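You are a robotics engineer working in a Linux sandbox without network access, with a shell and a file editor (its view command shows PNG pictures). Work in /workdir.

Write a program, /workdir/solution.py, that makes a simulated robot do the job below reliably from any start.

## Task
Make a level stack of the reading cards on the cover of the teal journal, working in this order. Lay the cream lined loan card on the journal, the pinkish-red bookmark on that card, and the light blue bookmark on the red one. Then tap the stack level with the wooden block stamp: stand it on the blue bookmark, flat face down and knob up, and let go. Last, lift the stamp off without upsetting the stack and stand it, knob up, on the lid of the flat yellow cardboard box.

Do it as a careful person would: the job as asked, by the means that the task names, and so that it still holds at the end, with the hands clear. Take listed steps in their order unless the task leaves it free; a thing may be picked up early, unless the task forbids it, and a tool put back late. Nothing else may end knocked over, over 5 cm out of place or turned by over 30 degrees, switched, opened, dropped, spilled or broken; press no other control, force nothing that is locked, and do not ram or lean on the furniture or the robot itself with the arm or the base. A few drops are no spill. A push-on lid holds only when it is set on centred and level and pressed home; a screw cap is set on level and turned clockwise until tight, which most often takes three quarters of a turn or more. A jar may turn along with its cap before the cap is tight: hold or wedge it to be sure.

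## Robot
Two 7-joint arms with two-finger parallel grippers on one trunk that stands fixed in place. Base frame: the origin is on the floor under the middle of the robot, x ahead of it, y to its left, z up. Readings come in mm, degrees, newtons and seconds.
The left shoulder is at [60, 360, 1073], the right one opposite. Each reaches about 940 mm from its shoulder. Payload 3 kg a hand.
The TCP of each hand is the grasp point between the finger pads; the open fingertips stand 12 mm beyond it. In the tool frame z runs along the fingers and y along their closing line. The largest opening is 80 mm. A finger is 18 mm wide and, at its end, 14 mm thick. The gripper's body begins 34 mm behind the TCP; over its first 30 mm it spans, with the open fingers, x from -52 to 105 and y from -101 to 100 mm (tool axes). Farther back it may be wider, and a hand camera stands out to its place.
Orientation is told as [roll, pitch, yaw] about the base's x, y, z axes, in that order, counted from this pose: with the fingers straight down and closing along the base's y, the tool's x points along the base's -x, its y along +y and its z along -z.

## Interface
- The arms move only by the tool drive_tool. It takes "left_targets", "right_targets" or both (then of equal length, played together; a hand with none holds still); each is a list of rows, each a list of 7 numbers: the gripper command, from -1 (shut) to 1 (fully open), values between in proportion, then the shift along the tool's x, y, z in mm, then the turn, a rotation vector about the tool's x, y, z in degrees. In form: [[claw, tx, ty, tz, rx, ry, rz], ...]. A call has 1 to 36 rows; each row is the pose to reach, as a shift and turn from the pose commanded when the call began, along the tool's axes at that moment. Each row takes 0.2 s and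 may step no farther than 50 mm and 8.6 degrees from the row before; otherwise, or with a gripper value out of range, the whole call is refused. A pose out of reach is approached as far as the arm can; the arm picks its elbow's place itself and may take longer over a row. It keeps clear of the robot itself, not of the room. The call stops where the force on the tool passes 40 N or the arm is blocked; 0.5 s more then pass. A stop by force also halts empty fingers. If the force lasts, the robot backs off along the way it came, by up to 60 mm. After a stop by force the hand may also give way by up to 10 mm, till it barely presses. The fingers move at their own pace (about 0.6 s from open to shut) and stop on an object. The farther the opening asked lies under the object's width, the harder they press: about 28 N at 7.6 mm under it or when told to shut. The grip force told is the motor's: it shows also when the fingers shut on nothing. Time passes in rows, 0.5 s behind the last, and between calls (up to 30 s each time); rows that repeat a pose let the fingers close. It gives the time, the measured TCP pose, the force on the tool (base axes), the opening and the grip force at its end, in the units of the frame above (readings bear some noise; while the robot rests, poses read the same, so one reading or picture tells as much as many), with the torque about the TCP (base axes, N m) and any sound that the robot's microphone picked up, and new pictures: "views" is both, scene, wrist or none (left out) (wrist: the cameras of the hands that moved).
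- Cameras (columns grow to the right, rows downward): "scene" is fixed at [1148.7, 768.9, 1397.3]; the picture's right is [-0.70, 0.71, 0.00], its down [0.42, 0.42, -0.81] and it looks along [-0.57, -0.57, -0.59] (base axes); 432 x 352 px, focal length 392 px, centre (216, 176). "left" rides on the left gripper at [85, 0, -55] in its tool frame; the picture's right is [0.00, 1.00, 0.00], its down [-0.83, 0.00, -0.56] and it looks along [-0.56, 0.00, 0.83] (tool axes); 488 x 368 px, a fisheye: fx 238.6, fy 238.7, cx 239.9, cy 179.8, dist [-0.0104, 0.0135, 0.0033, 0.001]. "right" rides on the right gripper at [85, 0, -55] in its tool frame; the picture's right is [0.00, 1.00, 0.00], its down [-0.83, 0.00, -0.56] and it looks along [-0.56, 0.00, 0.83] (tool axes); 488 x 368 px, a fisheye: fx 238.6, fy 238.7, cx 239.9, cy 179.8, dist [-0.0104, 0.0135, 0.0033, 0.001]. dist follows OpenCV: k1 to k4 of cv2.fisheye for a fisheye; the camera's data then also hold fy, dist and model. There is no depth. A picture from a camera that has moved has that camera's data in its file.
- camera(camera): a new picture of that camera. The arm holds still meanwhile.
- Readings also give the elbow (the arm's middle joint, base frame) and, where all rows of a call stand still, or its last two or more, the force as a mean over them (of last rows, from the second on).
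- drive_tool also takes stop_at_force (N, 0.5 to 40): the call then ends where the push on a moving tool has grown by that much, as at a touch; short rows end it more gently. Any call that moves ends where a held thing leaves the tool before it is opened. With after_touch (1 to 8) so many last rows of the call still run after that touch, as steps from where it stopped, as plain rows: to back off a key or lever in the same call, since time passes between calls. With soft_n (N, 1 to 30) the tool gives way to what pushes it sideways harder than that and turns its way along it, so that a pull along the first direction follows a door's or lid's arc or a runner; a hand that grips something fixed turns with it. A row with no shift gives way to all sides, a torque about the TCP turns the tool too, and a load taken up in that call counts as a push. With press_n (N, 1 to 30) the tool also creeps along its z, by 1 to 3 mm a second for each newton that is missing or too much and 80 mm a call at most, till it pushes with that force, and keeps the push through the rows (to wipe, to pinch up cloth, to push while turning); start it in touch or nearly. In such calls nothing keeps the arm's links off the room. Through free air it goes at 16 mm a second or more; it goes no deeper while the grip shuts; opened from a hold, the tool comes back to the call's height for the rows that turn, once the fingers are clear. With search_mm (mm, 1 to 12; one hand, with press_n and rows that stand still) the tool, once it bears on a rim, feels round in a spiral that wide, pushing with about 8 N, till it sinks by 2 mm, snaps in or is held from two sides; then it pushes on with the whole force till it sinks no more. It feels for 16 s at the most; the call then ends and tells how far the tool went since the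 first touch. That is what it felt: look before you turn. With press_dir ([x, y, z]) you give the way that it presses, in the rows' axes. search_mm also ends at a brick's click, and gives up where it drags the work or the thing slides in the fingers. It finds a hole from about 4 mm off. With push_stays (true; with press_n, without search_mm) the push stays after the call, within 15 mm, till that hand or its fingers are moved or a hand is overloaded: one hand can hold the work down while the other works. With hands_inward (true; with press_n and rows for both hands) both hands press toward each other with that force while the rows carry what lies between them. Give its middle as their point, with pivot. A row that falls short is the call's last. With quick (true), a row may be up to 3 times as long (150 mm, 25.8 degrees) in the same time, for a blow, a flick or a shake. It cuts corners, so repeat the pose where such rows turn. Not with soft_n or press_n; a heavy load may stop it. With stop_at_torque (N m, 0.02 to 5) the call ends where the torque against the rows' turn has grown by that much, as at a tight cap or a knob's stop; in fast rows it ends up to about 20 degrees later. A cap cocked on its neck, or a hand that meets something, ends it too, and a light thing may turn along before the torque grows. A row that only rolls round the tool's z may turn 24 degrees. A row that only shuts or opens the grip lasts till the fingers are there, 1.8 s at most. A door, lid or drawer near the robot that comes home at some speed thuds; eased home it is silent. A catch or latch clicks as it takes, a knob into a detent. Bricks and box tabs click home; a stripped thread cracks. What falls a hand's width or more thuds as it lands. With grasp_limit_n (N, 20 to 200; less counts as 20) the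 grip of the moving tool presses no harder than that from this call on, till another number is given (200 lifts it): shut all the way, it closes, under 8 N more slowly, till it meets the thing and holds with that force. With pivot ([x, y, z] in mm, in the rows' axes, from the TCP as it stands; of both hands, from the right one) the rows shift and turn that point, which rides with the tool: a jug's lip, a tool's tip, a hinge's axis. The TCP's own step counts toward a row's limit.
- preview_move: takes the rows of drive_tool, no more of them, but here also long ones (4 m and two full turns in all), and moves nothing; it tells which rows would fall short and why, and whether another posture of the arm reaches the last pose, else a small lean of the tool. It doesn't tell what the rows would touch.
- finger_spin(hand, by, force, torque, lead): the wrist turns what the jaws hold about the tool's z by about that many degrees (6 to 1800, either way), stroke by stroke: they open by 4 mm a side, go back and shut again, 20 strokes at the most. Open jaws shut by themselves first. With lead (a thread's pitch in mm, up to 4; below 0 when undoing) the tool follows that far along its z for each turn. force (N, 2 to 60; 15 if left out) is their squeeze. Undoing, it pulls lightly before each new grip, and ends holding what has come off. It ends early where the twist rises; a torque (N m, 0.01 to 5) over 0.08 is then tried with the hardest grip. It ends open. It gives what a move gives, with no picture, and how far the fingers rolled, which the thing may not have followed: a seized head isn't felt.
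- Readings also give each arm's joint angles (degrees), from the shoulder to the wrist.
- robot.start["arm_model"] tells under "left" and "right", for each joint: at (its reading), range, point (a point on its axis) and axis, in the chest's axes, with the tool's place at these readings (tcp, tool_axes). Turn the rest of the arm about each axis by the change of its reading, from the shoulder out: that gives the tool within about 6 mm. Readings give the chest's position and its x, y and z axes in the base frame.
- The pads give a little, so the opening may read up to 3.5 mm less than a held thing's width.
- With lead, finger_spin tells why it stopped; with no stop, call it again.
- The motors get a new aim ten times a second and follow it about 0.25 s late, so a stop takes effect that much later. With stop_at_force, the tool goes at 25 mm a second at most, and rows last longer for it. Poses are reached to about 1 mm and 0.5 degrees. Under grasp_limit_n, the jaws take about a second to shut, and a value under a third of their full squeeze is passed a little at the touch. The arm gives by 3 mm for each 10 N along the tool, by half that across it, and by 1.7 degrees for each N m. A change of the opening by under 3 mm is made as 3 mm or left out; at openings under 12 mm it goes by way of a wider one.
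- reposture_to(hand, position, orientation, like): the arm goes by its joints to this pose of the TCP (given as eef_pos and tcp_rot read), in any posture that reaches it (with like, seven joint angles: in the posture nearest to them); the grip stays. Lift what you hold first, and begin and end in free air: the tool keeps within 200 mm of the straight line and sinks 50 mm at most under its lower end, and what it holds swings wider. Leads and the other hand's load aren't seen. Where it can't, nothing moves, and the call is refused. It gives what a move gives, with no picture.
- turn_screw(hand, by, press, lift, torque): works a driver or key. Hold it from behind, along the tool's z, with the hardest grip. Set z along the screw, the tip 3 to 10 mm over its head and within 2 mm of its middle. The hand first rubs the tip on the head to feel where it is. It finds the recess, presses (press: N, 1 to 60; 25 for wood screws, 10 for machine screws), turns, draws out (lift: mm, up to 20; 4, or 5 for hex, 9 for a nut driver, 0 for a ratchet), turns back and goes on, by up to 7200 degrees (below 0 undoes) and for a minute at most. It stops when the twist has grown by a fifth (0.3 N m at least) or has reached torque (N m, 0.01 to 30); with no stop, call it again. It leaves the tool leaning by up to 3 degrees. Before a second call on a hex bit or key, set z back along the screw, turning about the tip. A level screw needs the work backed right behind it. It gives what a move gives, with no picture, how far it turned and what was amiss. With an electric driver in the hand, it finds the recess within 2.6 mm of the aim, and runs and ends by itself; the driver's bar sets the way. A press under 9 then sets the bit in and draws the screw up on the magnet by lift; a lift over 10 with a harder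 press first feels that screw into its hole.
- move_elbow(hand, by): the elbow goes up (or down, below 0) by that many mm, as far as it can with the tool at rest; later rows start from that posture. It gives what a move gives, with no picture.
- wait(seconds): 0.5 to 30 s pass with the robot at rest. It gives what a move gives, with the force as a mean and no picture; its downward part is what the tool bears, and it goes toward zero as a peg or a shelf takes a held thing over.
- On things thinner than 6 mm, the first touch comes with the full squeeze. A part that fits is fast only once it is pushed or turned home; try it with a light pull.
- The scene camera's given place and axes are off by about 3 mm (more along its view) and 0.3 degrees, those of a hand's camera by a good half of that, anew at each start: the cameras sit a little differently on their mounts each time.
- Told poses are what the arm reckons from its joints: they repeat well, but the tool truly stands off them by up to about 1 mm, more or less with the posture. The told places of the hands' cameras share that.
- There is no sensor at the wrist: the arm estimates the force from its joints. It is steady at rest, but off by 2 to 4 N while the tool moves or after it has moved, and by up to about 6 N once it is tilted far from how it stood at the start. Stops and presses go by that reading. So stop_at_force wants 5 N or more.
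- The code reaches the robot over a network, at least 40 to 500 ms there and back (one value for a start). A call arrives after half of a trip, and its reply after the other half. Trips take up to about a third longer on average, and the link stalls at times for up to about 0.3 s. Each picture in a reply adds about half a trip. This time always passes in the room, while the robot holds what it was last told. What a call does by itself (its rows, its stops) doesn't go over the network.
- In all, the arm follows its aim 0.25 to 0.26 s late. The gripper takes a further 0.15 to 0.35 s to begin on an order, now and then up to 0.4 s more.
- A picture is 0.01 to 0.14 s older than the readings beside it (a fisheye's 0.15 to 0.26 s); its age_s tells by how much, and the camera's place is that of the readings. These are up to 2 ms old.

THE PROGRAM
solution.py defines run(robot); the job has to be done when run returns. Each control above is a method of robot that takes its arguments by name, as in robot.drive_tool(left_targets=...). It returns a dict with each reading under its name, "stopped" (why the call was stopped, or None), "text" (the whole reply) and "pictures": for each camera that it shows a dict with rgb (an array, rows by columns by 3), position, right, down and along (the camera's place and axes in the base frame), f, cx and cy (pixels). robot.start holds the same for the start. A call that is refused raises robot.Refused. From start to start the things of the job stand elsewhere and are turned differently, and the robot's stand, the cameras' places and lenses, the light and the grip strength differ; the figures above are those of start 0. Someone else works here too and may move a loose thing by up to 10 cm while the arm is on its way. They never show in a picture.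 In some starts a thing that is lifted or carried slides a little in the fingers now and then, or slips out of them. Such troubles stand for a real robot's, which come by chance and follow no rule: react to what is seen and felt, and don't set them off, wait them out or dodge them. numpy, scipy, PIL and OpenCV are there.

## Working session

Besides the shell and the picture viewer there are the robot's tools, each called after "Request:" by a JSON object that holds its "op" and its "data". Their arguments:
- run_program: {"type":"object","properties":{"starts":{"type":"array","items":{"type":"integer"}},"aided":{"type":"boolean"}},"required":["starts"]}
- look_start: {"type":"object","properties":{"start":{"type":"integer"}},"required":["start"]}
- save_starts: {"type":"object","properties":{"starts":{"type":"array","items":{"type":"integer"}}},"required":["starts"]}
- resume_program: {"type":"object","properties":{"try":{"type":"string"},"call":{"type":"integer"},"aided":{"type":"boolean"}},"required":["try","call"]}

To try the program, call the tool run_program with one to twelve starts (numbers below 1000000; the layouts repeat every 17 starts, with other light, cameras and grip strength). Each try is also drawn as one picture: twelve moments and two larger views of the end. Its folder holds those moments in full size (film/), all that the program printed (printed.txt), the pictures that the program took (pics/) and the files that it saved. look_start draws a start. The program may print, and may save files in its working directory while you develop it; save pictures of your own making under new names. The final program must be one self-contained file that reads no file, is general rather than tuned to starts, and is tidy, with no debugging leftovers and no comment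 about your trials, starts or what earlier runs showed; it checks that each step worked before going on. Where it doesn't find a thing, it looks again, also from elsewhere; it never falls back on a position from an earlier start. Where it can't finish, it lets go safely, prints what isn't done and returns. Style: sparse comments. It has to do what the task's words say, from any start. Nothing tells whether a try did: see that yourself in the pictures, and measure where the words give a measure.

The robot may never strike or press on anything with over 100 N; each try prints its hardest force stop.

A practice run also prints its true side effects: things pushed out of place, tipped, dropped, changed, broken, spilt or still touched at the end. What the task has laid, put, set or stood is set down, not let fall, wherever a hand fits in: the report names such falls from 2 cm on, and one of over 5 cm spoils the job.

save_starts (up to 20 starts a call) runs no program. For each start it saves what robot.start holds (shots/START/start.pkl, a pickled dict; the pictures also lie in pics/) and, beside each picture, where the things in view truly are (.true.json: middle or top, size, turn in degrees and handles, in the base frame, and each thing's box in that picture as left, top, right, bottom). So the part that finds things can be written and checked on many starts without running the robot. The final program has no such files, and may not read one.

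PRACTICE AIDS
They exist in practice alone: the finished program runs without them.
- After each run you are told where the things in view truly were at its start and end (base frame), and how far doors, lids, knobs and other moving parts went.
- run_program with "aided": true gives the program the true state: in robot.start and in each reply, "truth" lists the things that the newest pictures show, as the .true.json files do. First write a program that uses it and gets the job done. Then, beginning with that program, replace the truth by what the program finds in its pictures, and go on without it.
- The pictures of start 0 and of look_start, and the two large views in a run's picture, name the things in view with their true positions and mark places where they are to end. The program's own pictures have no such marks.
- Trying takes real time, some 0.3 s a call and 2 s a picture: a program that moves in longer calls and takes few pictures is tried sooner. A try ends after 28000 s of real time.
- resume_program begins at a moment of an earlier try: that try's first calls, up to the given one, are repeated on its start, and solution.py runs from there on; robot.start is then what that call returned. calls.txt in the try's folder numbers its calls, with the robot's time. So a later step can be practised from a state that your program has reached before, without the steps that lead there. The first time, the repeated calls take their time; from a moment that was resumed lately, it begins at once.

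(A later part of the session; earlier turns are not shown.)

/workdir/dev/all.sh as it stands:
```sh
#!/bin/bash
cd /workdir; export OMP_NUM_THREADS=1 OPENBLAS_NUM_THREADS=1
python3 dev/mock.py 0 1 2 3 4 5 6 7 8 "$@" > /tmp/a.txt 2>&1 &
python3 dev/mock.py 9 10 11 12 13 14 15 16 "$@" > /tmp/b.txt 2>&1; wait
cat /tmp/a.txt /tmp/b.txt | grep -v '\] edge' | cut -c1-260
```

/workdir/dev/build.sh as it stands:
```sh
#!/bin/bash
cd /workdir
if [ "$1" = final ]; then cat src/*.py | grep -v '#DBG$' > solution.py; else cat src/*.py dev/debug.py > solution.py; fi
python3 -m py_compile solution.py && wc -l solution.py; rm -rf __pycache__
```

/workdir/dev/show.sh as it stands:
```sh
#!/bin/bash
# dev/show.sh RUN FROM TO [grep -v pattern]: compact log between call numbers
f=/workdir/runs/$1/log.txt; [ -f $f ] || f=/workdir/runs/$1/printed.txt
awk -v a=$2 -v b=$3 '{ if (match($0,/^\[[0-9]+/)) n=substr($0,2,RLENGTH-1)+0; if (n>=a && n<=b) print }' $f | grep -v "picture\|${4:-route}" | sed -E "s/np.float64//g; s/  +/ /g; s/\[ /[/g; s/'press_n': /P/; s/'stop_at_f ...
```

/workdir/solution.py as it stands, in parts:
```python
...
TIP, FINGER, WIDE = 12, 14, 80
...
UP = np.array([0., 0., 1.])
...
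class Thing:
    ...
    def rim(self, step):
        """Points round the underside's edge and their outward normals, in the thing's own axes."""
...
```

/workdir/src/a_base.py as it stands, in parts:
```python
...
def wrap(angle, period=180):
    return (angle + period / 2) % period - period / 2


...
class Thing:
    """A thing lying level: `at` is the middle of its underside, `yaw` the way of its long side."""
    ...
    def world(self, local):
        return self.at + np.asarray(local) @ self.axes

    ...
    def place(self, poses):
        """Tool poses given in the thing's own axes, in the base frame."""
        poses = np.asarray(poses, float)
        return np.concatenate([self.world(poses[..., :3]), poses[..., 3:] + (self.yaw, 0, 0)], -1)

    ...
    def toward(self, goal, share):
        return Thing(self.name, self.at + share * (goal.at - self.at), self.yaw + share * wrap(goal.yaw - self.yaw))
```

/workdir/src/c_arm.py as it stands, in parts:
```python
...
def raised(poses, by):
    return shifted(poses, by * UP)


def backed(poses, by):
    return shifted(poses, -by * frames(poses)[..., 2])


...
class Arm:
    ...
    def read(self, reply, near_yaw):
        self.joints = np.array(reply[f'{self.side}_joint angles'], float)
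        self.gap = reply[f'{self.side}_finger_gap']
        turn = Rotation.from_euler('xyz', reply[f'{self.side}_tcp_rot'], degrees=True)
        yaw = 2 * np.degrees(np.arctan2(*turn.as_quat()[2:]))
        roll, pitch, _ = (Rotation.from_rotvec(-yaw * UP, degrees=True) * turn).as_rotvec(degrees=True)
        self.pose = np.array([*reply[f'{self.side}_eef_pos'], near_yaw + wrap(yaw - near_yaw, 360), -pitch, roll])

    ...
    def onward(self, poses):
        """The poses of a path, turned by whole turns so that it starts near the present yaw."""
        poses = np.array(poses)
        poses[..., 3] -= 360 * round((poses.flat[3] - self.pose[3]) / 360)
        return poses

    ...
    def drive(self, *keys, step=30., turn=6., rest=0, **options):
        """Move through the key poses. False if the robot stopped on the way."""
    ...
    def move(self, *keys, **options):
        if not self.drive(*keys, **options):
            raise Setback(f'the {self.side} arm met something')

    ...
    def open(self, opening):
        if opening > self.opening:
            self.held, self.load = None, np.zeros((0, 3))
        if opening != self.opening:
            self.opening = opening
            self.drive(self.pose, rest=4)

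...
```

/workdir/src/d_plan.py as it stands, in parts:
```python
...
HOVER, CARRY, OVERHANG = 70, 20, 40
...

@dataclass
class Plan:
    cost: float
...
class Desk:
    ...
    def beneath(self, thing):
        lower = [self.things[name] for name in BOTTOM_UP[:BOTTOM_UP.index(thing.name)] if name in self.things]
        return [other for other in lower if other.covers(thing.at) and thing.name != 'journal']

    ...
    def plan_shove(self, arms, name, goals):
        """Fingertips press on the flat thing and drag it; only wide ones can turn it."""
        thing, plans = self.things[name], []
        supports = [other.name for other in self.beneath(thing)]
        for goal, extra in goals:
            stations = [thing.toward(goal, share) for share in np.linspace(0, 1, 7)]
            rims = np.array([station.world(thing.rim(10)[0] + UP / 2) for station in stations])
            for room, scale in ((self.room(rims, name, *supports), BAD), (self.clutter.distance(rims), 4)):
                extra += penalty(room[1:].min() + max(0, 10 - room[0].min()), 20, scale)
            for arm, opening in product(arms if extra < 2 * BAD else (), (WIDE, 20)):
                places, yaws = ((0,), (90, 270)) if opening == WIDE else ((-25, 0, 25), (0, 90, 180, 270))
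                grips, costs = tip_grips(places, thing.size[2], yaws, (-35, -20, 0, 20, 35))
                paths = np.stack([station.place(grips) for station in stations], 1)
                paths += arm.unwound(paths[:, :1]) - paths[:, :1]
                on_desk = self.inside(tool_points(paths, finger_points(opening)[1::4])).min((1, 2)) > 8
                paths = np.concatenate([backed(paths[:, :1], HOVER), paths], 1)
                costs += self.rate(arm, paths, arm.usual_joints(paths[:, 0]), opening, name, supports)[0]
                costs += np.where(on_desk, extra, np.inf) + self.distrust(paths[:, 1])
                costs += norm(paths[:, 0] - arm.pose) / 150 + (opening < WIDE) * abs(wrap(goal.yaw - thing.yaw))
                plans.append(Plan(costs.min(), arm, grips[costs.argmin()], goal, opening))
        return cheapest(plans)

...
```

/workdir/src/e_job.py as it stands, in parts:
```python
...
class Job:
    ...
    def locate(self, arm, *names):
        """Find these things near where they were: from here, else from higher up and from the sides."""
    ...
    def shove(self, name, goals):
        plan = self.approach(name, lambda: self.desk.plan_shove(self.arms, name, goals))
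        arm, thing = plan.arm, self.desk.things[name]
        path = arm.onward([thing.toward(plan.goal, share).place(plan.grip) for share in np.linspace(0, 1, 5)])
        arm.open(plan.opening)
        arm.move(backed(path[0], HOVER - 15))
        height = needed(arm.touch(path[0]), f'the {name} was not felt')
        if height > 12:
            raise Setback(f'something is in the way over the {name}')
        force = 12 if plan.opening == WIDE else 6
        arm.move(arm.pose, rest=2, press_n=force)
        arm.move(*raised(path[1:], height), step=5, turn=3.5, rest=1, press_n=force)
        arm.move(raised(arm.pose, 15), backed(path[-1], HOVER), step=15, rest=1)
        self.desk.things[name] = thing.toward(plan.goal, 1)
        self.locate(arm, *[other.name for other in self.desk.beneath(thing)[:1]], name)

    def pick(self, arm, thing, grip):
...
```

```bash
cd /workdir && python3 - <<'P'
import re
def sub(path, old, new):
    s = open(path).read(); assert s.count(old) == 1, (path, old, s.count(old)); open(path, 'w').write(s.replace(old, new))
sub('src/d_plan.py', '''@dataclass
class Plan:''', '''def drag_paths(thing, goal, grips, count):
    """Poses that drag a flat thing to the goal. It lags in a turn, so they turn further than it has to."""
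    turn = wrap(goal.yaw - thing.yaw)
    turn += turn / 5 + np.clip(turn / 2, -4, 4)
    return np.stack([Thing(thing.name, thing.toward(goal, share).at, thing.yaw + share * turn).place(grips)
                     for share in np.linspace(0, 1, count)], -2)


@dataclass
class Plan:''')
sub('src/d_plan.py', '''                paths = np.stack([station.place(grips) for station in stations], 1)
''', '''                paths = drag_paths(thing, goal, grips, 7)
''')
sub('src/d_plan.py', '''            stations = [thing.toward(goal, share) for share in np.linspace(0, 1, 7)]
            rims = np.array([station.world(thing.rim(10)[0] + UP / 2) for station in stations])
''', '''            rims = np.array([thing.toward(goal, share).world(thing.rim(10)[0] + UP / 2) for share in np.linspace(0, 1, 7)])
''')
sub('src/e_job.py', '''        path = arm.onward([thing.toward(plan.goal, share).place(plan.grip) for share in np.linspace(0, 1, 5)])
''', '''        path = arm.onward(drag_paths(thing, plan.goal, plan.grip, 5))
''')
sub('src/e_job.py', '''        force = 12 if plan.opening == WIDE else 6
        arm.move(arm.pose, rest=2, press_n=force)
        arm.move(*raised(path[1:], height), step=5, turn=3.5, rest=1, press_n=force)
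        arm.move(raised(arm.pose, 15), backed(path[-1], HOVER), step=15, rest=1)
        self.desk.things[name] = thing.toward(plan.goal, 1)
        self.locate(arm, *[other.name for other in self.desk.beneath(thing)[:1]], name)
''', '''        base = [other.name for other in self.desk.beneath(thing)[:1]]
        force = 6 if plan.opening < WIDE else 12 if base else 7
        arm.move(arm.pose, rest=2, press_n=force)
        if not arm.drive(*raised(path[1:], height), step=4.5, turn=3, rest=1, press_n=force, stop_at_force=20):
            self.desk.mishaps.append(path[0])
        thing.at = thing.at + (arm.pose - path[0])[:3] * (1, 1, 0)
        arm.move(raised(arm.pose, 15), backed(arm.pose, HOVER), step=15, rest=1)
        self.locate(arm, *base, name)
''')
P
time dev/all.sh
```

```text
0 calls 133 pics 28 sim 225s cpu 9s margin 12 | caL1 caL1 reL2 blL9 stL9 stL6 | ['lay [0.] [675. 191. 777.] -47']
1 calls 138 pics 28 sim 251s cpu 10s margin 14 | caL1 caL1 reL2 blL2 stL4 stR8 | ['lay [0.] [598.  61. 777.] -66']
2 calls 135 pics 28 sim 237s cpu 10s margin 19 | caL1 caL1 reR2 blR2 stR3 stR5 | ['lay [1.9] [583.  37. 777.] -77']
3 calls 128 pics 26 sim 229s cpu 8s margin 19 | caL1 reL2 blL5 stL4 stR6 | ['lay [0.] [680. -45. 777.] -98']
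4 calls 140 pics 28 sim 262s cpu 10s margin 16 | caL1 caL1 reL18 blL7 stL2 stR8 | ['lay [0.] [645. 171. 777.] -93']
5 calls 136 pics 28 sim 242s cpu 9s margin 15 | caL1 caL1 reL2 blL3 stL3 stR9 | ['lay [0.] [577. 188. 777.] -85']
6 calls 137 pics 28 sim 250s cpu 9s margin 16 | caL1 caL1 reL3 blL3 stL9 stR9 | ['lay [0.] [784.  87. 777.] 2']
7 calls 137 pics 28 sim 243s cpu 9s margin 17 | caL1 caL1 reL2 blL6 stL3 stR8 | ['lay [0.] [632. 193. 777.] -98']
8 calls 140 pics 28 sim 257s cpu 9s margin 19 | caL1 caL1 reL2 blL7 stL2 stR8 | ['lay [0.1] [661. 181. 777.] 3']
9 calls 141 pics 28 sim 258s cpu 9s margin 19 | caL1 caL2 reL4 blR7 stL7 stR6 | ['lay [0.] [692. -29. 777.] -116']
10 calls 139 pics 28 sim 252s cpu 9s margin 17 | caL1 caL1 reL2 blR8 stR6 stR4 | ['lay [0.] [615. 171. 777.] -121']
11 calls 136 pics 28 sim 254s cpu 9s margin 19 | caL1 caL1 reL2 blL3 stL1 stL7 | ['lay [0.4] [645. 248. 777.] 17']
12 calls 139 pics 28 sim 259s cpu 9s margin 16 | caL1 caL1 reL2 blR10 stL8 stL6 | ['lay [0.3] [694. 105. 777.] -16']
13 calls 143 pics 30 sim 247s cpu 13s margin 8 | caL1 caL3 caL1 reL2 blL8 stL1 stL4 | ['lay [0.] [615. 193. 777.] -82']
14 calls 141 pics 30 sim 238s cpu 8s margin 17 | caL1 caL1 caL0 reL4 blL15 stL3 stL4 | ['lay [3.] [651. 280. 777.] -104']
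15 calls 149 pics 28 sim 298s cpu 9s margin 16 | caL1 caL0 reL2 blL7 stL2 stR18 | ['lay [0.3] [648. 193. 777.] 0']
16 calls 137 pics 28 sim 245s cpu 8s margin 19 | caL1 caL2 reL3 blL3 stR12 stR6 | ['lay [1.] [652. 242. 777.] -142']
real	1m43.776s
user	3m14.437s
sys	0m1.822s
```

```bash
cd /workdir && dev/build.sh
```

```text
1381 solution.py
```

Request:
{"op": "run_program", "data": {"starts": [35,36,37,38,40,42,43,49]}}

```text
start 35: the program ran to its end; ended at 367 s after 182 calls; force stops 0; side effects: none; picture: runs/012_start35/film.png
truly, at the start (base frame, mm): loan card middle [729.0, 492.0, 760.0], turned 121.0 degrees; hand-bound journal middle [598.0, 61.0, 769.0], turned 24.0 degrees; wooden bookmark middle [596.0, -91.0, 761.0], turned 0.0 degrees; wooden bookmark middle [590.0, -194.0, 761.0], turned 128.0 degrees; rubber stamp middle [883.0, 119.0, 796.0], turned -136.0 degrees; book plate box middle [735.0, -437.0, 771.0], turned 123.0 degrees; tag embosser lever middle [863.0, -251.0, 979.0], turned to -0.0 degrees (shut 0.0, open 70.0); badge middle [807.0, -117.0, 763.0], turned -94.0 degrees; leather tag middle [812.0, -343.0, 762.0], turned -94.0 degrees; tag embosser ram middle [878.0, -252.0, 824.0], slid to -0.0 (shut -1.0, open 30.0); press-on nail set middle [822.0, 253.0, 771.0], turned -94.0 degrees; badge press lever middle [913.0, -4.0, 1064.0], turned to -0.0 degrees (shut 0.0, open 70.0); press-on nail set middle [867.0, 250.0, 771.0], turned -90.0 degrees
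truly, at the end (base frame, mm): loan card middle [594.0, 69.0, 778.0], turned 113.0 degrees; hand-bound journal middle [598.0, 61.0, 769.0], turned 24.0 degrees; wooden bookmark middle [596.0, 67.0, 780.0], turned -66.0 degrees; wooden bookmark middle [598.0, 68.0, 783.0], turned 113.0 degrees; rubber stamp middle [731.0, -437.0, 818.0], turned 92.0 degrees; book plate box middle [735.0, -437.0, 771.0], turned 123.0 degrees
truly, parts that move: tag embosser lever turns from 0 (shut) to 70 (open) degrees: -0 at the start, -0 to -0 on the way, -0 at the end; tag embosser ram slides from -1 (shut) to 30 (open) mm: -0 at the start, -0 to -0 on the way, -0 at the end; badge press lever turns from 0 (shut) to 70 (open) degrees: -0 at the start, -0 to -0 on the way, -0 at the end; badge press ram slides from -1 (shut) to 34 (open) mm: -0 at the start, -0 to -0 on the way, -0 at the end; badge press die slide slides from 0 (shut) to 65 (open) mm: 0 at the start, 0 to 0 on the way, 0 at the end; nail lamp 60 second button slides from 0 (shut) to 3 (open) mm: -0 at the start, -0 to -0 on the way, -0 at the end; nail lamp 30 second button slides from 0 (shut) to 3 (open) mm: -0 at the start, -0 to -0 on the way, -0 at the end; book press hand wheel turns from 0 (shut) to 1080 (open) degrees: 0 at the start, 0 to 0 on the way, 0 at the end
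Setback: the fingers missed the red

start 36: the program ran to its end; ended at 370 s after 175 calls; force stops 0; side effects: none; picture: runs/012_start36/film.png
truly, at the start (base frame, mm): loan card middle [608.0, 291.0, 760.0], turned -142.0 degrees; hand-bound journal middle [583.0, 38.0, 769.0], turned -168.0 degrees; wooden bookmark middle [730.0, -98.0, 761.0], turned 81.0 degrees; wooden bookmark middle [614.0, -247.0, 761.0], turned -125.0 degrees; rubber stamp middle [781.0, 82.0, 796.0], turned -140.0 degrees; book plate box middle [708.0, -484.0, 771.0], turned 22.0 degrees; tag embosser lever middle [913.0, -207.0, 979.0], turned to -0.0 degrees (shut 0.0, open 70.0); leather tag middle [876.0, -305.0, 762.0], turned -86.0 degrees; badge middle [839.0, -82.0, 763.0], turned -86.0 degrees
truly, at the end (base frame, mm): loan card middle [578.0, 40.0, 778.0], turned 102.0 degrees; hand-bound journal middle [583.0, 38.0, 769.0], turned -168.0 degrees; wooden bookmark middle [576.0, 40.0, 780.0], turned 102.0 degrees; wooden bookmark middle [576.0, 38.0, 783.0], turned -78.0 degrees; rubber stamp middle [707.0, -483.0, 818.0], turned -158.0 degrees; book plate box middle [708.0, -484.0, 771.0], turned 22.0 degrees
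truly, parts that move: tag embosser lever turns from 0 (shut) to 70 (open) degrees: -0 at the start, -0 to -0 on the way, -0 at the end; badge press lever turns from 0 (shut) to 70 (open) degrees: -0 at the start, -0 to -0 on the way, -0 at the end; badge press ram slides from -1 (shut) to 34 (open) mm: -0 at the start, -0 to -0 on the way, -0 at the end; badge press die slide slides from 0 (shut) to 65 (open) mm: 0 at the start, 0 to 0 on the way, 0 at the end; nail lamp 60 second button slides from 0 (shut) to 3 (open) mm: -0 at the start, -0 to -0 on the way, -0 at the end; nail lamp 30 second button slides from 0 (shut) to 3 (open) mm: -0 at the start, -0 to -0 on the way, -0 at the end; nail lamp tray slides from 0 (shut) to 120 (open) mm: 0 at the start, 0 to 0 on the way, 0 at the end; photo printer ribbon lid turns from 0 (shut) to 100 (open) degrees: -0 at the start, -0 to -0 on the way, -0 at the end
Setback: the fingers met something beside the red

start 37: the program ran to its end; ended at 344 s after 171 calls; force stops 0; side effects: none; picture: runs/012_start37/film.png
truly, at the start (base frame, mm): loan card middle [698.0, 347.0, 760.0], turned 164.0 degrees; hand-bound journal middle [680.0, -44.0, 769.0], turned 172.0 degrees; wooden bookmark middle [560.0, 49.0, 761.0], turned 94.0 degrees; wooden bookmark middle [658.0, -194.0, 761.0], turned 117.0 degrees; rubber stamp middle [871.0, 282.0, 796.0], turned -151.0 degrees; book plate box middle [664.0, -464.0, 771.0], turned 124.0 degrees; tag embosser lever middle [856.0, -319.0, 979.0], turned to -0.0 degrees (shut 0.0, open 70.0); leather tag middle [802.0, -410.0, 762.0], turned -96.0 degrees; badge middle [804.0, -184.0, 763.0], turned -96.0 degrees; tag embosser ram middle [871.0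, -321.0, 824.0], slid to -0.0 (shut -1.0, open 30.0); press-on nail set middle [830.0, 186.0, 771.0], turned -96.0 degrees; press-on nail set middle [875.0, 181.0, 771.0], turned -92.0 degrees; badge middle [872.0, -190.0, 763.0], turned -87.0 degrees; badge press lever middle [914.0, -74.0, 1064.0], turned to -0.0 degrees (shut 0.0, open 70.0)
truly, at the end (base frame, mm): loan card middle [682.0, -42.0, 778.0], turned 82.0 degrees; hand-bound journal middle [680.0, -44.0, 769.0], turned 172.0 degrees; wooden bookmark middle [682.0, -41.0, 780.0], turned 81.0 degrees; wooden bookmark middle [678.0, -41.0, 783.0], turned 81.0 degrees; rubber stamp middle [662.0, -462.0, 818.0], turned 64.0 degrees; book plate box middle [664.0, -464.0, 771.0], turned 124.0 degrees
truly, parts that move: tag embosser lever turns from 0 (shut) to 70 (open) degrees: -0 at the start, -0 to -0 on the way, -0 at the end; tag embosser ram slides from -1 (shut) to 30 (open) mm: -0 at the start, -0 to -0 on the way, -0 at the end; badge press lever turns from 0 (shut) to 70 (open) degrees: -0 at the start, -0 to -0 on the way, -0 at the end; badge press ram slides from -1 (shut) to 34 (open) mm: -0 at the start, -0 to -0 on the way, -0 at the end; nail lamp 60 second button slides from 0 (shut) to 3 (open) mm: -0 at the start, -0 to -0 on the way, -0 at the end; nail lamp 30 second button slides from 0 (shut) to 3 (open) mm: -0 at the start, -0 to -0 on the way, -0 at the end; badge press die slide slides from 0 (shut) to 65 (open) mm: 0 at the start, 0 to 0 on the way, 0 at the end; book press hand wheel turns from 0 (shut) to 1080 (open) degrees: 0 at the start, 0 to 0 on the way, 0 at the end
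Setback: the fingers missed the blue

start 38: the program ran to its end; ended at 629 s after 320 calls; force stops 0; side effects: none; picture: runs/012_start38/film.png
truly, at the start (base frame, mm): loan card middle [728.0, 483.0, 760.0], turned -45.0 degrees; hand-bound journal middle [646.0, 172.0, 769.0], turned 177.0 degrees; wooden bookmark middle [745.0, 149.0, 761.0], turned 93.0 degrees; wooden bookmark middle [697.0, -178.0, 761.0], turned 116.0 degrees; rubber stamp middle [791.0, 144.0, 796.0], turned 175.0 degrees; book plate box middle [661.0, -404.0, 771.0], turned 92.0 degrees; press-on nail set middle [780.0, 299.0, 771.0], turned -87.0 degrees; tag embosser lever middle [885.0, -196.0, 979.0], turned to -0.0 degrees (shut 0.0, open 70.0); press-on nail set middle [825.0, 301.0, 771.0], turned -83.0 degrees; badge middle [812.0, -70.0, 763.0], turned -87.0 degrees
truly, at the end (base frame, mm): loan card middle [648.0, 172.0, 778.0], turned -91.0 degrees; hand-bound journal middle [646.0, 172.0, 769.0], turned 177.0 degrees; wooden bookmark middle [648.0, 182.0, 780.0], turned 88.0 degrees; wooden bookmark middle [647.0, 183.0, 783.0], turned 89.0 degrees; rubber stamp middle [662.0, -402.0, 818.0], turned -178.0 degrees; book plate box middle [661.0, -404.0, 771.0], turned 92.0 degrees
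truly, parts that move: tag embosser lever turns from 0 (shut) to 70 (open) degrees: -0 at the start, -0 to -0 on the way, -0 at the end; badge press lever turns from 0 (shut) to 70 (open) degrees: -0 at the start, -0 to -0 on the way, -0 at the end; badge press ram slides from -1 (shut) to 34 (open) mm: -0 at the start, -0 to -0 on the way, -0 at the end; badge press die slide slides from 0 (shut) to 65 (open) mm: 0 at the start, 0 to 0 on the way, 0 at the end; nail lamp 60 second button slides from 0 (shut) to 3 (open) mm: -0 at the start, -0 to -0 on the way, -0 at the end; nail lamp 30 second button slides from 0 (shut) to 3 (open) mm: -0 at the start, -0 to -0 on the way, -0 at the end; nail lamp tray slides from 0 (shut) to 120 (open) mm: 0 at the start, 0 to 0 on the way, 0 at the end; photo printer ribbon lid turns from 0 (shut) to 100 (open) degrees: -0 at the start, -0 to -0 on the way, -0 at the end
Setback: the blue slipped from the fingers
Setback: the blue slipped from the fingers
Setback: not found: red
Setback: the place for the stamp does not keep still

start 40: the program ran to its end; ended at 334 s after 173 calls; force stops 0; side effects: none; picture: runs/012_start40/film.png
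truly, at the start (base frame, mm): loan card middle [672.0, 365.0, 760.0], turned -28.0 degrees; hand-bound journal middle [784.0, 87.0, 769.0], turned 92.0 degrees; wooden bookmark middle [706.0, -89.0, 761.0], turned 60.0 degrees; wooden bookmark middle [613.0, -189.0, 761.0], turned 178.0 degrees; rubber stamp middle [939.0, 164.0, 796.0], turned 145.0 degrees; book plate box middle [753.0, -335.0, 771.0], turned -12.0 degrees; press-on nail set middle [828.0, 265.0, 771.0], turned -88.0 degrees; press-on nail set middle [873.0, 266.0, 771.0], turned -84.0 degrees; press-on nail set middle [918.0, 268.0, 771.0], turned -80.0 degrees; tag embosser lever middle [921.0, -232.0, 979.0], turned to -0.0 degrees (shut 0.0, open 70.0); badge press lever middle [945.0, 19.0, 1064.0], turned to -0.0 degrees (shut 0.0, open 70.0); nail lamp 60 second button middle [993.0, 396.0, 852.0], slid to -0.0 (shut 0.0, open 3.0); nail lamp 30 second button middle [991.0, 476.0, 852.0], slid to -0.0 (shut 0.0, open 3.0); badge middle [851.0, -105.0, 763.0], turned -88.0 degrees; badge press ram middle [967.0, 19.0, 853.0], slid to -0.0 (shut -1.0, open 34.0)
truly, at the end (base frame, mm): loan card middle [784.0, 87.0, 778.0], turned 2.0 degrees; hand-bound journal middle [784.0, 87.0, 769.0], turned 92.0 degrees; wooden bookmark middle [784.0, 86.0, 780.0], turned 2.0 degrees; wooden bookmark middle [783.0, 85.0, 783.0], turned -178.0 degrees; rubber stamp middle [743.0, -320.0, 818.0], turned -132.0 degrees; book plate box middle [754.0, -335.0, 771.0], turned -12.0 degrees
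truly, parts that move: tag embosser lever turns from 0 (shut) to 70 (open) degrees: -0 at the start, -0 to -0 on the way, -0 at the end; badge press lever turns from 0 (shut) to 70 (open) degrees: -0 at the start, -0 to -0 on the way, -0 at the end; nail lamp 60 second button slides from 0 (shut) to 3 (open) mm: -0 at the start, -0 to -0 on the way, -0 at the end; nail lamp 30 second button slides from 0 (shut) to 3 (open) mm: -0 at the start, -0 to -0 on the way, -0 at the end; badge press ram slides from -1 (shut) to 34 (open) mm: -0 at the start, -0 to -0 on the way, -0 at the end; badge press die slide slides from 0 (shut) to 65 (open) mm: 0 at the start, 0 to 0 on the way, 0 at the end; nail lamp tray slides from 0 (shut) to 120 (open) mm: 0 at the start, 0 to 0 on the way, 0 at the end; tag embosser ram slides from -1 (shut) to 30 (open) mm: -0 at the start, -0 to -0 on the way, -0 at the end

start 42: the program ran to its end; ended at 399 s after 189 calls; force stops 1, the hardest at 40 N; side effects: none; picture: runs/012_start42/film.png
truly, at the start (base frame, mm): loan card middle [612.0, 364.0, 760.0], turned -21.0 degrees; hand-bound journal middle [661.0, 181.0, 769.0], turned -86.0 degrees; wooden bookmark middle [677.0, -33.0, 761.0], turned -60.0 degrees; wooden bookmark middle [680.0, -164.0, 761.0], turned -164.0 degrees; rubber stamp middle [815.0, 91.0, 796.0], turned -103.0 degrees; book plate box middle [723.0, -297.0, 771.0], turned -149.0 degrees; tag embosser lever middle [873.0, -217.0, 979.0], turned to -0.0 degrees (shut 0.0, open 70.0); tag embosser ram middle [888.0, -218.0, 824.0], slid to -0.0 (shut -1.0, open 30.0); press-on nail set middle [809.0, 284.0, 771.0], turned -91.0 degrees; leather tag middle [826.0, -311.0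, 762.0], turned -91.0 degrees; badge middle [811.0, -86.0, 763.0], turned -91.0 degrees; press-on nail set middle [854.0, 283.0, 771.0], turned -87.0 degrees; badge press lever middle [912.0, 32.0, 1064.0], turned to -0.0 degrees (shut 0.0, open 70.0); badge middle [879.0, -88.0, 763.0], turned -82.0 degrees; press-on nail set middle [899.0, 282.0, 771.0], turned -83.0 degrees; leather tag middle [921.0, -313.0, 762.0], turned -86.0 degrees
truly, at the end (base frame, mm): loan card middle [655.0, 184.0, 778.0], turned 4.0 degrees; hand-bound journal middle [661.0, 181.0, 769.0], turned -86.0 degrees; wooden bookmark middle [655.0, 179.0, 780.0], turned 3.0 degrees; wooden bookmark middle [658.0, 183.0, 783.0], turned 2.0 degrees; rubber stamp middle [725.0, -298.0, 818.0], turned -59.0 degrees; book plate box middle [723.0, -297.0, 771.0], turned -149.0 degrees
truly, parts that move: tag embosser lever turns from 0 (shut) to 70 (open) degrees: -0 at the start, -0 to -0 on the way, -0 at the end; tag embosser ram slides from -1 (shut) to 30 (open) mm: -0 at the start, -0 to -0 on the way, -0 at the end; badge press lever turns from 0 (shut) to 70 (open) degrees: -0 at the start, -0 to -0 on the way, -0 at the end; book press hand wheel turns from 0 (shut) to 1080 (open) degrees: 0 at the start, 0 to 0 on the way, 0 at the end; badge press ram slides from -1 (shut) to 34 (open) mm: -0 at the start, -0 to -0 on the way, -0 at the end; badge press die slide slides from 0 (shut) to 65 (open) mm: 0 at the start, 0 to 0 on the way, 0 at the end; nail lamp 60 second button slides from 0 (shut) to 3 (open) mm: -0 at the start, -0 to -0 on the way, -0 at the end; nail lamp 30 second button slides from 0 (shut) to 3 (open) mm: -0 at the start, -0 to -0 on the way, -0 at the end
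Setback: the left arm met something
Setback: the red slipped from the fingers

start 43: the program ran to its end; ended at 626 s after 315 calls; force stops 1, the hardest at 40 N; side effects: stamp tipped; picture: runs/012_start43/film.png
truly, at the start (base frame, mm): loan card middle [711.0, 399.0, 760.0], turned 50.0 degrees; hand-bound journal middle [691.0, -30.0, 769.0], turned 154.0 degrees; wooden bookmark middle [579.0, -28.0, 761.0], turned 84.0 degrees; wooden bookmark middle [622.0, -214.0, 761.0], turned -148.0 degrees; rubber stamp middle [738.0, 307.0, 796.0], turned 178.0 degrees; book plate box middle [626.0, -469.0, 771.0], turned 14.0 degrees; press-on nail set middle [838.0, 220.0, 771.0], turned -92.0 degrees; press-on nail set middle [883.0, 219.0, 771.0], turned -88.0 degrees; badge press lever middle [937.0, -33.0, 1064.0], turned to -0.0 degrees (shut 0.0, open 70.0); tag embosser lever middle [894.0, -282.0, 979.0], turned to -0.0 degrees (shut 0.0, open 70.0)
truly, at the end (base frame, mm): loan card middle [692.0, -28.0, 778.0], turned -115.0 degrees; hand-bound journal middle [691.0, -30.0, 769.0], turned 154.0 degrees; wooden bookmark middle [691.0, -28.0, 780.0], turned 65.0 degrees; wooden bookmark middle [689.0, -31.0, 783.0], turned -114.0 degrees; rubber stamp middle [732.0, -253.0, 774.0], turned 66.0 degrees; book plate box middle [626.0, -469.0, 771.0], turned 14.0 degrees
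truly, parts that move: badge press lever turns from 0 (shut) to 70 (open) degrees: -0 at the start, -0 to -0 on the way, -0 at the end; tag embosser lever turns from 0 (shut) to 70 (open) degrees: -0 at the start, -0 to -0 on the way, -0 at the end; badge press ram slides from -1 (shut) to 34 (open) mm: -0 at the start, -0 to -0 on the way, -0 at the end; badge press die slide slides from 0 (shut) to 65 (open) mm: 0 at the start, 0 to 0 on the way, 0 at the end; nail lamp 60 second button slides from 0 (shut) to 3 (open) mm: -0 at the start, -0 to -0 on the way, -0 at the end; nail lamp 30 second button slides from 0 (shut) to 3 (open) mm: -0 at the start, -0 to -0 on the way, -0 at the end; nail lamp tray slides from 0 (shut) to 120 (open) mm: 0 at the start, 0 to 0 on the way, 0 at the end; tag embosser ram slides from -1 (shut) to 30 (open) mm: -0 at the start, -0 to -0 on the way, -0 at the end
Setback: the fingers met something beside the blue
Setback: the blue slipped from the fingers
Setback: the stamp slipped from the fingers
Setback: the stamp slipped from the fingers
Setback: not found: stamp
Setback: not found: stamp
Setback: not found: stamp
Not done: stand the stamp on the box

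start 49: the program ran to its end; ended at 369 s after 221 calls; force stops 1, the hardest at 40 N; side effects: none; picture: runs/012_start49/film.png
truly, at the start (base frame, mm): loan card middle [657.0, 466.0, 760.0], turned 75.0 degrees; hand-bound journal middle [648.0, 194.0, 769.0], turned 90.0 degrees; wooden bookmark middle [583.0, 50.0, 761.0], turned -64.0 degrees; wooden bookmark middle [649.0, -228.0, 761.0], turned 150.0 degrees; rubber stamp middle [746.0, 369.0, 796.0], turned 83.0 degrees; book plate box middle [842.0, -377.0, 771.0], turned -58.0 degrees; press-on nail set middle [795.0, 356.0, 771.0], turned -84.0 degrees; press-on nail set middle [840.0, 361.0, 771.0], turned -80.0 degrees
truly, at the end (base frame, mm): loan card middle [527.0, 374.0, 760.0], turned 18.0 degrees; hand-bound journal middle [648.0, 194.0, 769.0], turned 90.0 degrees; wooden bookmark middle [583.0, 50.0, 761.0], turned -64.0 degrees; wooden bookmark middle [649.0, -228.0, 761.0], turned 150.0 degrees; rubber stamp middle [746.0, 369.0, 796.0], turned 83.0 degrees; book plate box middle [842.0, -377.0, 771.0], turned -58.0 degrees
truly, parts that move: badge press lever turns from 0 (shut) to 70 (open) degrees: -0 at the start, -0 to -0 on the way, -0 at the end; badge press ram slides from -1 (shut) to 34 (open) mm: -0 at the start, -0 to -0 on the way, -0 at the end; badge press die slide slides from 0 (shut) to 65 (open) mm: 0 at the start, 0 to 0 on the way, 0 at the end; tag embosser lever turns from 0 (shut) to 70 (open) degrees: -0 at the start, -0 to -0 on the way, -0 at the end; nail lamp 60 second button slides from 0 (shut) to 3 (open) mm: -0 at the start, -0 to -0 on the way, -0 at the end; nail lamp 30 second button slides from 0 (shut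) to 3 (open) mm: -0 at the start, -0 to -0 on the way, -0 at the end; nail lamp tray slides from 0 (shut) to 120 (open) mm: 0 at the start, 0 to 0 on the way, 0 at the end; photo printer ribbon lid turns from 0 (shut) to 100 (open) degrees: -0 at the start, -0 to -0 on the way, -0 at the end
Setback: it found no way there; nothing moved
Setback: it found no way there; nothing moved
Setback: it found no way there; nothing moved
Setback: it found no way there; nothing moved
Setback: it found no way there; nothing moved
Setback: it found no way there; nothing moved
Setback: it found no way there; nothing moved
Not done: lay the loan card on the journal
Not done: lay the red bookmark on the card
Not done: lay the blue bookmark on the red one
Not done: tap the stack with the stamp
Not done: stand the stamp on the box
```

```bash
cd /workdir; for r in 35 36 37 38 42 43 49; do echo "== $r"; grep -n "Setback" runs/012_start$r/log.txt | cut -c1-100; done; dev/show.sh 012_start49 25 100 'route\|flat\|stamp 0'
```

```text
== 35
124:[79 170s] Setback: the fingers missed the red
== 36
126:[79 186s] Setback: the fingers met something beside the red
== 37
138:[87 181s] Setback: the fingers missed the blue
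== 38
209:[133 288s] Setback: the blue slipped from the fingers
260:[166 350s] Setback: the blue slipped from the fingers
313:[189 385s] Setback: not found: red
448:[266 534s] Setback: the place for the stamp does not keep still
== 42
69:[44 95s] Setback: the left arm met something
170:[106 238s] Setback: the red slipped from the fingers
== 43
173:[112 251s] Setback: the fingers met something beside the blue
221:[147 314s] Setback: the blue slipped from the fingers
277:[180 378s] Setback: the stamp slipped from the fingers
343:[228 478s] Setback: the stamp slipped from the fingers
375:[251 516s] Setback: not found: stamp
433:[288 591s] Setback: not found: stamp
462:[310 625s] Setback: not found: stamp
== 49
92:[58 118s] Setback: it found no way there; nothing moved
126:[83 159s] Setback: it found no way there; nothing moved
160:[108 198s] Setback: it found no way there; nothing moved
194:[133 239s] Setback: it found no way there; nothing moved
230:[158 280s] Setback: it found no way there; nothing moved
270:[183 319s] Setback: it found no way there; nothing moved
304:[208 361s] Setback: it found no way there; nothing moved
[25] l 9 [656.1 464.1 844 -14.7 0.2 -0.1] gap 20.2 F [-1 0 0] q [-9 28 -1 115 1 36 -25] 
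[26] l 5 [656.1 464.1 843.9 -14.6 0.2 -0.1] gap 79.6 F [0 0 -1] q [-9 28 -1 115 1 36 -25] 
[28] l 1 [655.3 464.1 828.3 -14.6 -0.3 -0.1] gap 79.6 F [-1 -1 0] q [-9 30 -1 115 1 35 -25] 
[29] l 10 {S6} [656.3 465.5 779.9 -14.6 0.2 -0.1] gap 79.6 F [2 1 -2] q [-9 36 -1 114 1 30 -26] 
[30] l 9 {S5} [656.2 464.9 773.9 -14.6 0.1 -0.1] gap 79.6 F [0 0 0] q [-9 37 -1 113 1 29 -25] T6
[31] l 3 {P7} [656.4 465 773.7 -14.6 0.3 0 ] gap 79.6 F [-1 -2 6] q [-9 37 -1 113 1 29 -25] 
[32] l 15 {P7, S20} [620.2 416.9 773.4 -51.7 0 0.1] gap 79.2 F [2 1 8] q [-13 33 7 123 -9 25 -52] 
[33] l 14 {P7, S20} [587.8 374.4 773.3 -83.9 -0.4 0 ] gap 79.6 F [1 2 6] q [-16 30 12 130 -18 22 -73] 
[34] l 7 [586.1 374.1 839.6 -84 -0.4 -0.3] gap 79.6 F [2 -1 0] q [-20 20 17 132 -12 30 -76] 
[35] edge grips [((1.7), (371.0), 18), ((1.9), (331.0), 18), ((2.1), (291.0), 18), ((3.1), (371.0), 18)] [31 54 52 82 -95 60 -175]
[35] plan card left 0.5 [0 0 13 180 0 0] 20 [523 371 760] 18
[36] l 17 [598.6 379.6 843.8 -161.4 0.1 0.1] gap 79.6 F [0 3 -1] q [-34 24 31 129 -22 33 -148] 
[37] l 5 [598.6 379.6 843.8 -161.4 0.1 0.1] gap 20.2 F [0 3 -1] q [-34 24 31 129 -22 33 -148] 
[39] l 1 [600.8 380.9 827.3 -161.4 0.2 0.1] gap 20.2 F [1 1 -2] q [-33 26 29 128 -24 31 -147] 
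[40] l 10 {S6} [600.7 380.8 779.9 -161.4 -0.5 -0 ] gap 20.2 F [2 2 -1] q [-29 33 24 126 -30 26 -142] 
[41] l 9 {S5} [600 380.4 773.4 -161.4 0.2 0.1] gap 20.2 F [0 -2 -2] q [-29 34 24 126 -30 26 -142] T7
[42] l 3 {P6} [600.1 380.3 773.2 -161.4 0.1 0 ] gap 20.2 F [-3 -2 7] q [-29 34 24 126 -30 26 -142] 
[43] l 21 {P6, S20} [600 380.2 773.4 -161.4 0.2 0 ] gap 20.2 F [1 1 -3] q [-29 34 24 126 -30 26 -142] stopped in row 2 (left hand): the force on the tool passed its limit
[44] l 7 [599.8 380.9 843.5 -161.4 -0 0.1] gap 20.2 F [0 0 -2] q [-35 24 31 128 -23 33 -148] 
[45] edge grips [((1.7), (371.0), 19), ((1.9), (331.0), 19), ((2.1), (292.0), 19), ((3.1), (371.0), 19)] [31 54 52 82 -95 60 -175]
[45] plan card left 1.2 [0 0 13 0 0 0] 20 [523 371 760] 19
[46] l 17 [600.2 380.5 843.6 -65.6 0.3 0.1] gap 20.2 F [0 1 1] q [-17 21 14 129 -9 30 -61] 
[47] l 16 [601.2 380.9 842.8 18.8 0 0.3] gap 20.2 F [2 0 -1] q [-1 21 -1 129 0 30 16] 
[48] plan card left 0.1 [0 0 13 0 0 0] 20 [523 371 760] 19
[49] l 1 [598.9 375.7 828.3 18.3 -0 0.3] gap 20.2 F [2 -1 -2] q [-1 22 -1 129 0 28 17] 
[50] l 10 {S6} [599.4 375.8 779.4 18.7 -0.1 -0.2] gap 20.2 F [0 0 0] q [-1 29 0 128 1 23 16] 
[51] l 9 {S5} [598.8 376.1 773.8 18.7 -0 -0.2] gap 20.2 F [0 -1 1] q [-1 30 0 128 1 22 16] T8
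[52] l 3 {P6} [599 376 773.7 18.7 -0 -0.2] gap 20.5 F [-2 -2 6] q [-1 30 0 128 1 22 16] 
[53] l 21 {P6, S20} [524.6 371.9 773.4 18.2 0.2 0 ] gap 20.5 F [3 2 5] q [-1 23 -1 142 1 14 16] 
[54] l 7 [523.1 371.8 840.4 18.2 -0.1 0.1] gap 20.2 F [0 1 0] q [0 12 -1 144 0 24 16] 
[55] edge grips [((-0.6), (372.0), 18), ((0.7), (372.0), 18), ((1.7), (371.0), 18), ((1.9), (332.0), 18)] [31 55 52 81 -95 60 -175]
[56] l 11 [398.6 449 1049.3 0.5 0.2 0 ] gap 20.2 F [1 0 -1] q [-6 -35 -8 155 -5 60 -10] 
[57] r 7 [470.6 -449.9 1009.6 -0 -0 0 ] gap 79.9 F [-2 1 -3] q [-11 -17 -2 147 0 50 -12] 
[58] r 5 [470.5 -449.9 1009.6 -0 -0 0 ] gap 29.5 F [-2 1 -3] q [-11 -17 -2 147 0 50 -12] 
[58] Setback: it found no way there; nothing moved
[59] r 5 [470.5 -449.9 1009.6 -0 -0 0 ] gap 59.8 F [-2 1 -3] q [-11 -17 -2 147 0 50 -12] 
[60] r 5 [470 -449.9 1059.5 -0 -0 0 ] gap 59.8 F [0 2 -2] q [-11 -21 -2 143 -1 58 -12] 
[61] r 5 [470.9 -450.2 1099.7 -0 -0 0 ] gap 59.8 F [0 1 -1] q [-11 -24 -2 139 -1 65 -12] 
[62] r 7 [399.4 -449.8 1050 -0 -0 0 ] gap 59.8 F [-3 0 -2] q [-12 -34 -3 155 -2 60 -13] 
[63] l 7 [484.3 244.7 1100.4 -0.4 -0 -0.2] gap 20.2 F [0 0 0] q [5 -20 9 136 4 65 12] 
[65] l 6 [655.2 185.5 1058.7 0.1 -0.3 0.2] gap 20.2 F [2 1 -2] q [6 13 11 103 -3 64 18] 
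[67] l 6 [655 385 1060.5 0.1 0.3 -0 ] gap 20.2 F [-1 0 -2] q [-5 8 3 109 0 62 -2] 
[69] l 6 [605.1 586 1060.2 -0 -0.1 0 ] gap 20.2 F [1 1 0] q [-17 8 -6 110 1 62 -23] 
[71] l 6 [399.8 449.4 1049.7 -0 -0.1 0 ] gap 20.2 F [1 -2 -1] q [-13 -34 -1 155 -1 60 -14] 
[72] r 7 [484.9 -245 1100.4 -0 -0 0 ] gap 59.8 F [-1 1 -1] q [-1 -21 15 135 6 65 10] 
[74] r 6 [655.4 -185.2 1059.2 -0 -0.1 0 ] gap 59.8 F [1 2 -4] q [0 14 18 103 -4 64 19] 
[76] r 6 [654.6 -385.7 1061.1 -0 -0 0 ] gap 59.8 F [0 0 -2] q [-11 9 9 109 -2 62 -1] 
[78] r 6 [604.4 -584.7 1059.3 -0 -0 0 ] gap 59.8 F [-2 2 0] q [-22 8 0 111 0 62 -22] 
[80] r 6 [402.1 -449.1 1049.4 -0 -0 0 ] gap 59.8 F [-2 2 -2] q [-20 -34 5 154 4 59 -18] 
[81] edge grips [((-0.7), (372.0), 18), ((0.7), (372.0), 18), ((1.7), (372.0), 18), ((1.9), (332.0), 18)] [31 55 52 81 -95 60 -175]
[82] r 7 [467.9 -450.6 1011.2 -0 0.1 0 ] gap 59.8 F [-2 -1 -1] q [-20 -18 7 147 3 50 -15] 
[83] r 5 [468.8 -450.4 1010.2 -0 -0 0 ] gap 29.5 F [-2 -1 -2] q [-20 -18 7 147 3 50 -15] 
[83] Setback: it found no way there; nothing moved
[84] r 5 [468.8 -450.4 1010.2 -0 -0 0 ] gap 59.8 F [-2 0 -2] q [-20 -18 7 147 3 50 -15] 
[85] r 6 [468.9 -450.3 1060.8 -0 -0 0 ] gap 59.8 F [-2 2 -1] q [-20 -22 7 143 3 59 -15] 
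[86] r 5 [468.9 -450.3 1100.8 -0 -0 0 ] gap 59.8 F [-1 2 -1] q [-20 -24 6 139 3 65 -15] 
[87] r 7 [400.1 -449.7 1049.3 -0 -0 0 ] gap 59.8 F [-2 2 -1] q [-21 -34 6 155 4 60 -18] 
[88] l 5 [449.7 290.6 1109.7 -0 0.3 0 ] gap 20.2 F [2 1 0] q [-6 -30 14 141 7 67 4] 
[90] l 6 [620.1 229.2 1069.9 0.1 -0 0.1] gap 20.2 F [1 -1 -1] q [-6 5 19 113 -2 63 15] 
[92] l 6 [620.6 429.9 1070 -0.1 -0 -0.2] gap 20.2 F [1 0 -2] q [-16 3 9 115 0 62 -7] 
[94] l 6 [570.8 629.8 1070.3 -0.1 -0.2 0.2] gap 20.2 F [1 0 -2] q [-26 5 -2 112 0 63 -28] 
[96] l 6 [399.9 450.3 1050.7 -0.1 -0.1 -0.1] gap 20.2 F [0 0 -1] q [-21 -34 6 154 4 60 -18] 
[97] r 5 [449.5 -289.8 1110.7 -0 -0 0 ] gap 59.8 F [-4 0 -1] q [-12 -30 19 141 10 68 1] 
[99] r 6 [620 -230.6 1070 -0.1 0 0.1] gap 59.8 F [-1 1 -1] q [-12 5 26 113 -2 62 15] 
```

```bash
cd /workdir && dev/show.sh 012_start42 36 48 'route\|flat\|stamp 0'; grep -h "stopped in row.*limit" runs/012_start4[239]/log.txt | sed 's/.*stopped/stopped/'; echo; dev/show.sh 012_start42 88 108 'stamp 0'
```

```text
[36] l 11 [706.1 321.6 843.2 -105.6 -0.2 0 ] gap 79.6 F [-1 0 0] q [-10 35 14 105 -13 41 -94] 
[38] l 1 [703 323.1 827.5 -106 -0.2 0 ] gap 79.6 F [-2 -1 0] q [-10 37 14 105 -13 40 -94] 
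[39] l 10 {S6} [702.9 323.6 779.2 -106 0.3 -0.1] gap 79.6 F [0 -1 2] q [-9 42 13 104 -14 36 -94] 
[40] l 9 {S5} [703.9 323 773.6 -106 0.3 -0.1] gap 79.6 F [0 -1 1] q [-9 43 13 103 -15 35 -94] T8
[41] l 3 {P7} [704 323.3 773.5 -105.6 0.1 0 ] gap 79.4 F [2 0 6] q [-9 43 13 103 -15 35 -93] 
[42] l 13 {P7, S20} [655.2 323.6 773 -85.1 -0 0.1] gap 79.4 F [2 0 5] q [-6 37 9 115 -11 29 -74] 
[43] l 12 {P7, S20} [611.1 323.5 773.3 -67.1 0.1 -0 ] gap 79.4 F [1 0 7] q [-2 32 5 125 -7 24 -59] 
[44] l 7 [610.9 323.9 773.4 -67.1 0.1 -0 ] gap 79.6 F [-1 0 2] q [-2 32 5 125 -7 24 -58] stopped in row 2 (left hand): the force on the tool passed its limit at 40 N (the
[44] Setback: the left arm met something
[45] l 6 [610.7 323 823.5 -67.1 0.1 -0 ] gap 79.6 F [-1 0 0] q [-3 25 7 126 -6 29 -59] 
[46] l 5 [611.2 323.3 863.6 -67.1 0.1 -0 ] gap 79.6 F [0 0 -1] q [-4 20 8 127 -4 34 -60] 
[47] l 15 [399.3 450.1 1049.9 -0 0.1 -0.3] gap 79.6 F [0 -1 0] q [-16 -34 1 155 1 60 -16] 
[48] l 7 [485.3 244.3 1098.9 0.1 0.1 0.3] gap 79.6 F [-1 -1 0] q [-5 -21 19 135 7 65 10] 
stopped in row 2 (left hand): the force on the tool passed its limit at 40 N (the readings are from after the 
stopped in row 15 (left hand): the force on the tool passed its limit at 40 N (the readings are from after the
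stopped in row 2 (left hand): the force on the tool passed its limit at 40 N (the readings are from after the 

[88] r 5 [619.1 179.1 840 -86.1 0.1 58 ] gap 30 F [1 -1 1] q [24 55 32 88 -114 52 -149] 
[89] r 5 [619.1 179.1 840 -86.1 0.1 58 ] gap 55 F [1 -1 1] q [24 55 32 88 -114 52 -149] 
[90] r 5 [619.1 179.1 840 -86.1 0.1 58 ] gap 80 F [1 -1 1] q [24 55 32 88 -114 52 -149] 
[91] r 16 [596.5 177.2 827.7 -86.4 -0.2 44.9] gap 80 F [2 -1 0] q [20 55 36 89 -101 48 -160] 
[92] r 5 [586.9 176.2 896.7 -86.3 -0.1 44.9] gap 80 F [-2 -2 0] q [17 47 40 94 -95 50 -164] 
[92] route 300 [[587, 176, 897, -86], [458, 20, 953, -86], [470, -137, 1010, -86]] 4.3 224.0
[93] r 15 [467.5 -135.4 1011.5 -86.6 0.1 45 ] gap 80 F [1 -2 -2] q [-8 -19 32 154 -84 6 -166] 
[93] right reposture [450.4 -134.7 1010.4 0.1 0.1 -0.1] [29 -12 1 142 0 50 30] like [30 -12 -0 142 0 50 30] None
[93] route 1 [[450, -135, 1010, 0], [425, -292, 1030, 0], [400, -450, 1050, 0]] 1.7 277.0
[94] r 13 [398.8 -450.6 1048.9 -0.1 -0.1 0.1] gap 80 F [-2 1 0] q [10 -37 -24 154 -16 62 -1] 
[94] right reposture [400.1 -449.6 1050.1 -0 -0.1 0.2] [-14 -34 -1 154 -0 60 -15] like [-15 -34 -0 155 -0 59 -15] None
[94] route 1 [[399, 448, 1050, 0], [528, 315, 955, 2], [657, 181, 860, 4]] 2.1 156.0
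[95] l 15 [657.6 181.6 860.1 3.6 0.2 0.4] gap 20.2 F [-1 0 1] q [-6 32 23 110 -19 42 33] 
[96] flat journal 0.75 1 [662.2 178.3 760 ] 4.2
[96] flat card 0.86 1 [656.4 182.6 777.5] 3.9
[96] DONE 1
[96] plan red left 2.1 [0 0 12 180 0 0] 52 [656 183 778] 184
[96] route 1 [[658, 182, 860, 4], [668, 74, 851, -28], [678, -33, 842, -60]] 1.2 99.0
[97] l 15 [677.3 -32.8 842.7 -60.4 0.1 -0.1] gap 20.2 F [0 -1 1] q [9 54 32 79 -30 56 -13] 
[98] l 5 [677.3 -32.7 842.8 -60.4 0.2 -0.1] gap 52.3 F [0 -1 1] q [9 54 32 79 -30 56 -13] 
[99] flat red 0.89 1 [675.4 -35.9 760 ] 120.1
[99] plan red left 2 [0 0 12 180 0 0] 52 [656 183 778] 184
[100] l 1 [675.8 -36.8 827.2 -59.8 0.1 -0.1] gap 52.3 F [0 -1 2] q [10 55 31 78 -31 55 -12] 
[101] l 10 {S6} [675.8 -35.9 778.2 -59.9 0.2 0 ] gap 52.3 F [-1 0 1] q [11 60 30 76 -34 52 -11] 
[102] l 9 {S5} [675.4 -35.1 772.5 -59.8 -0.3 0.1] gap 52.3 F [-1 0 2] q [11 61 30 76 -34 52 -11] T8
[103] l 1 [675.5 -35.1 772.5 -59.8 -0.3 0.1] gap 52.3 F [-1 0 1] q [11 61 30 76 -34 52 -11] 
[104] l 5 [675.3 -35.6 772.6 -59.8 -0.3 0.1] gap 34.6 F [0 0 1] q [11 61 30 76 -34 52 -11] 
[105] l 4 [675.2 -35.7 797.1 -59.8 -0.3 0.1] gap 34.6 F [-2 -1 0] q [11 58 30 77 -33 54 -11] 
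[105] route 1 [[675, -36, 797, -60], [666, 73, 804, -28], [656, 183, 810, 4]] 22 65.0
[106] l 15 [656.8 182.7 811.2 3.9 -0.1 -0.2] gap 0 F [0 -1 0] q [-4 37 21 110 -20 37 34] stopped in row 15 (left hand): the held thing left the tool; the commanded pose i
[106] Setback: the red slipped from the fingers
[107] l 5 [657 182.7 811.1 3.8 -0.1 -0.1] gap 59.8 F [0 -1 0] q [-4 37 21 110 -20 37 34] 
[108] l 6 [657 182.3 861.7 3.8 -0.1 -0.1] gap 59.8 F [0 -1 -1] q [-5 31 23 111 -17 42 32] 
```

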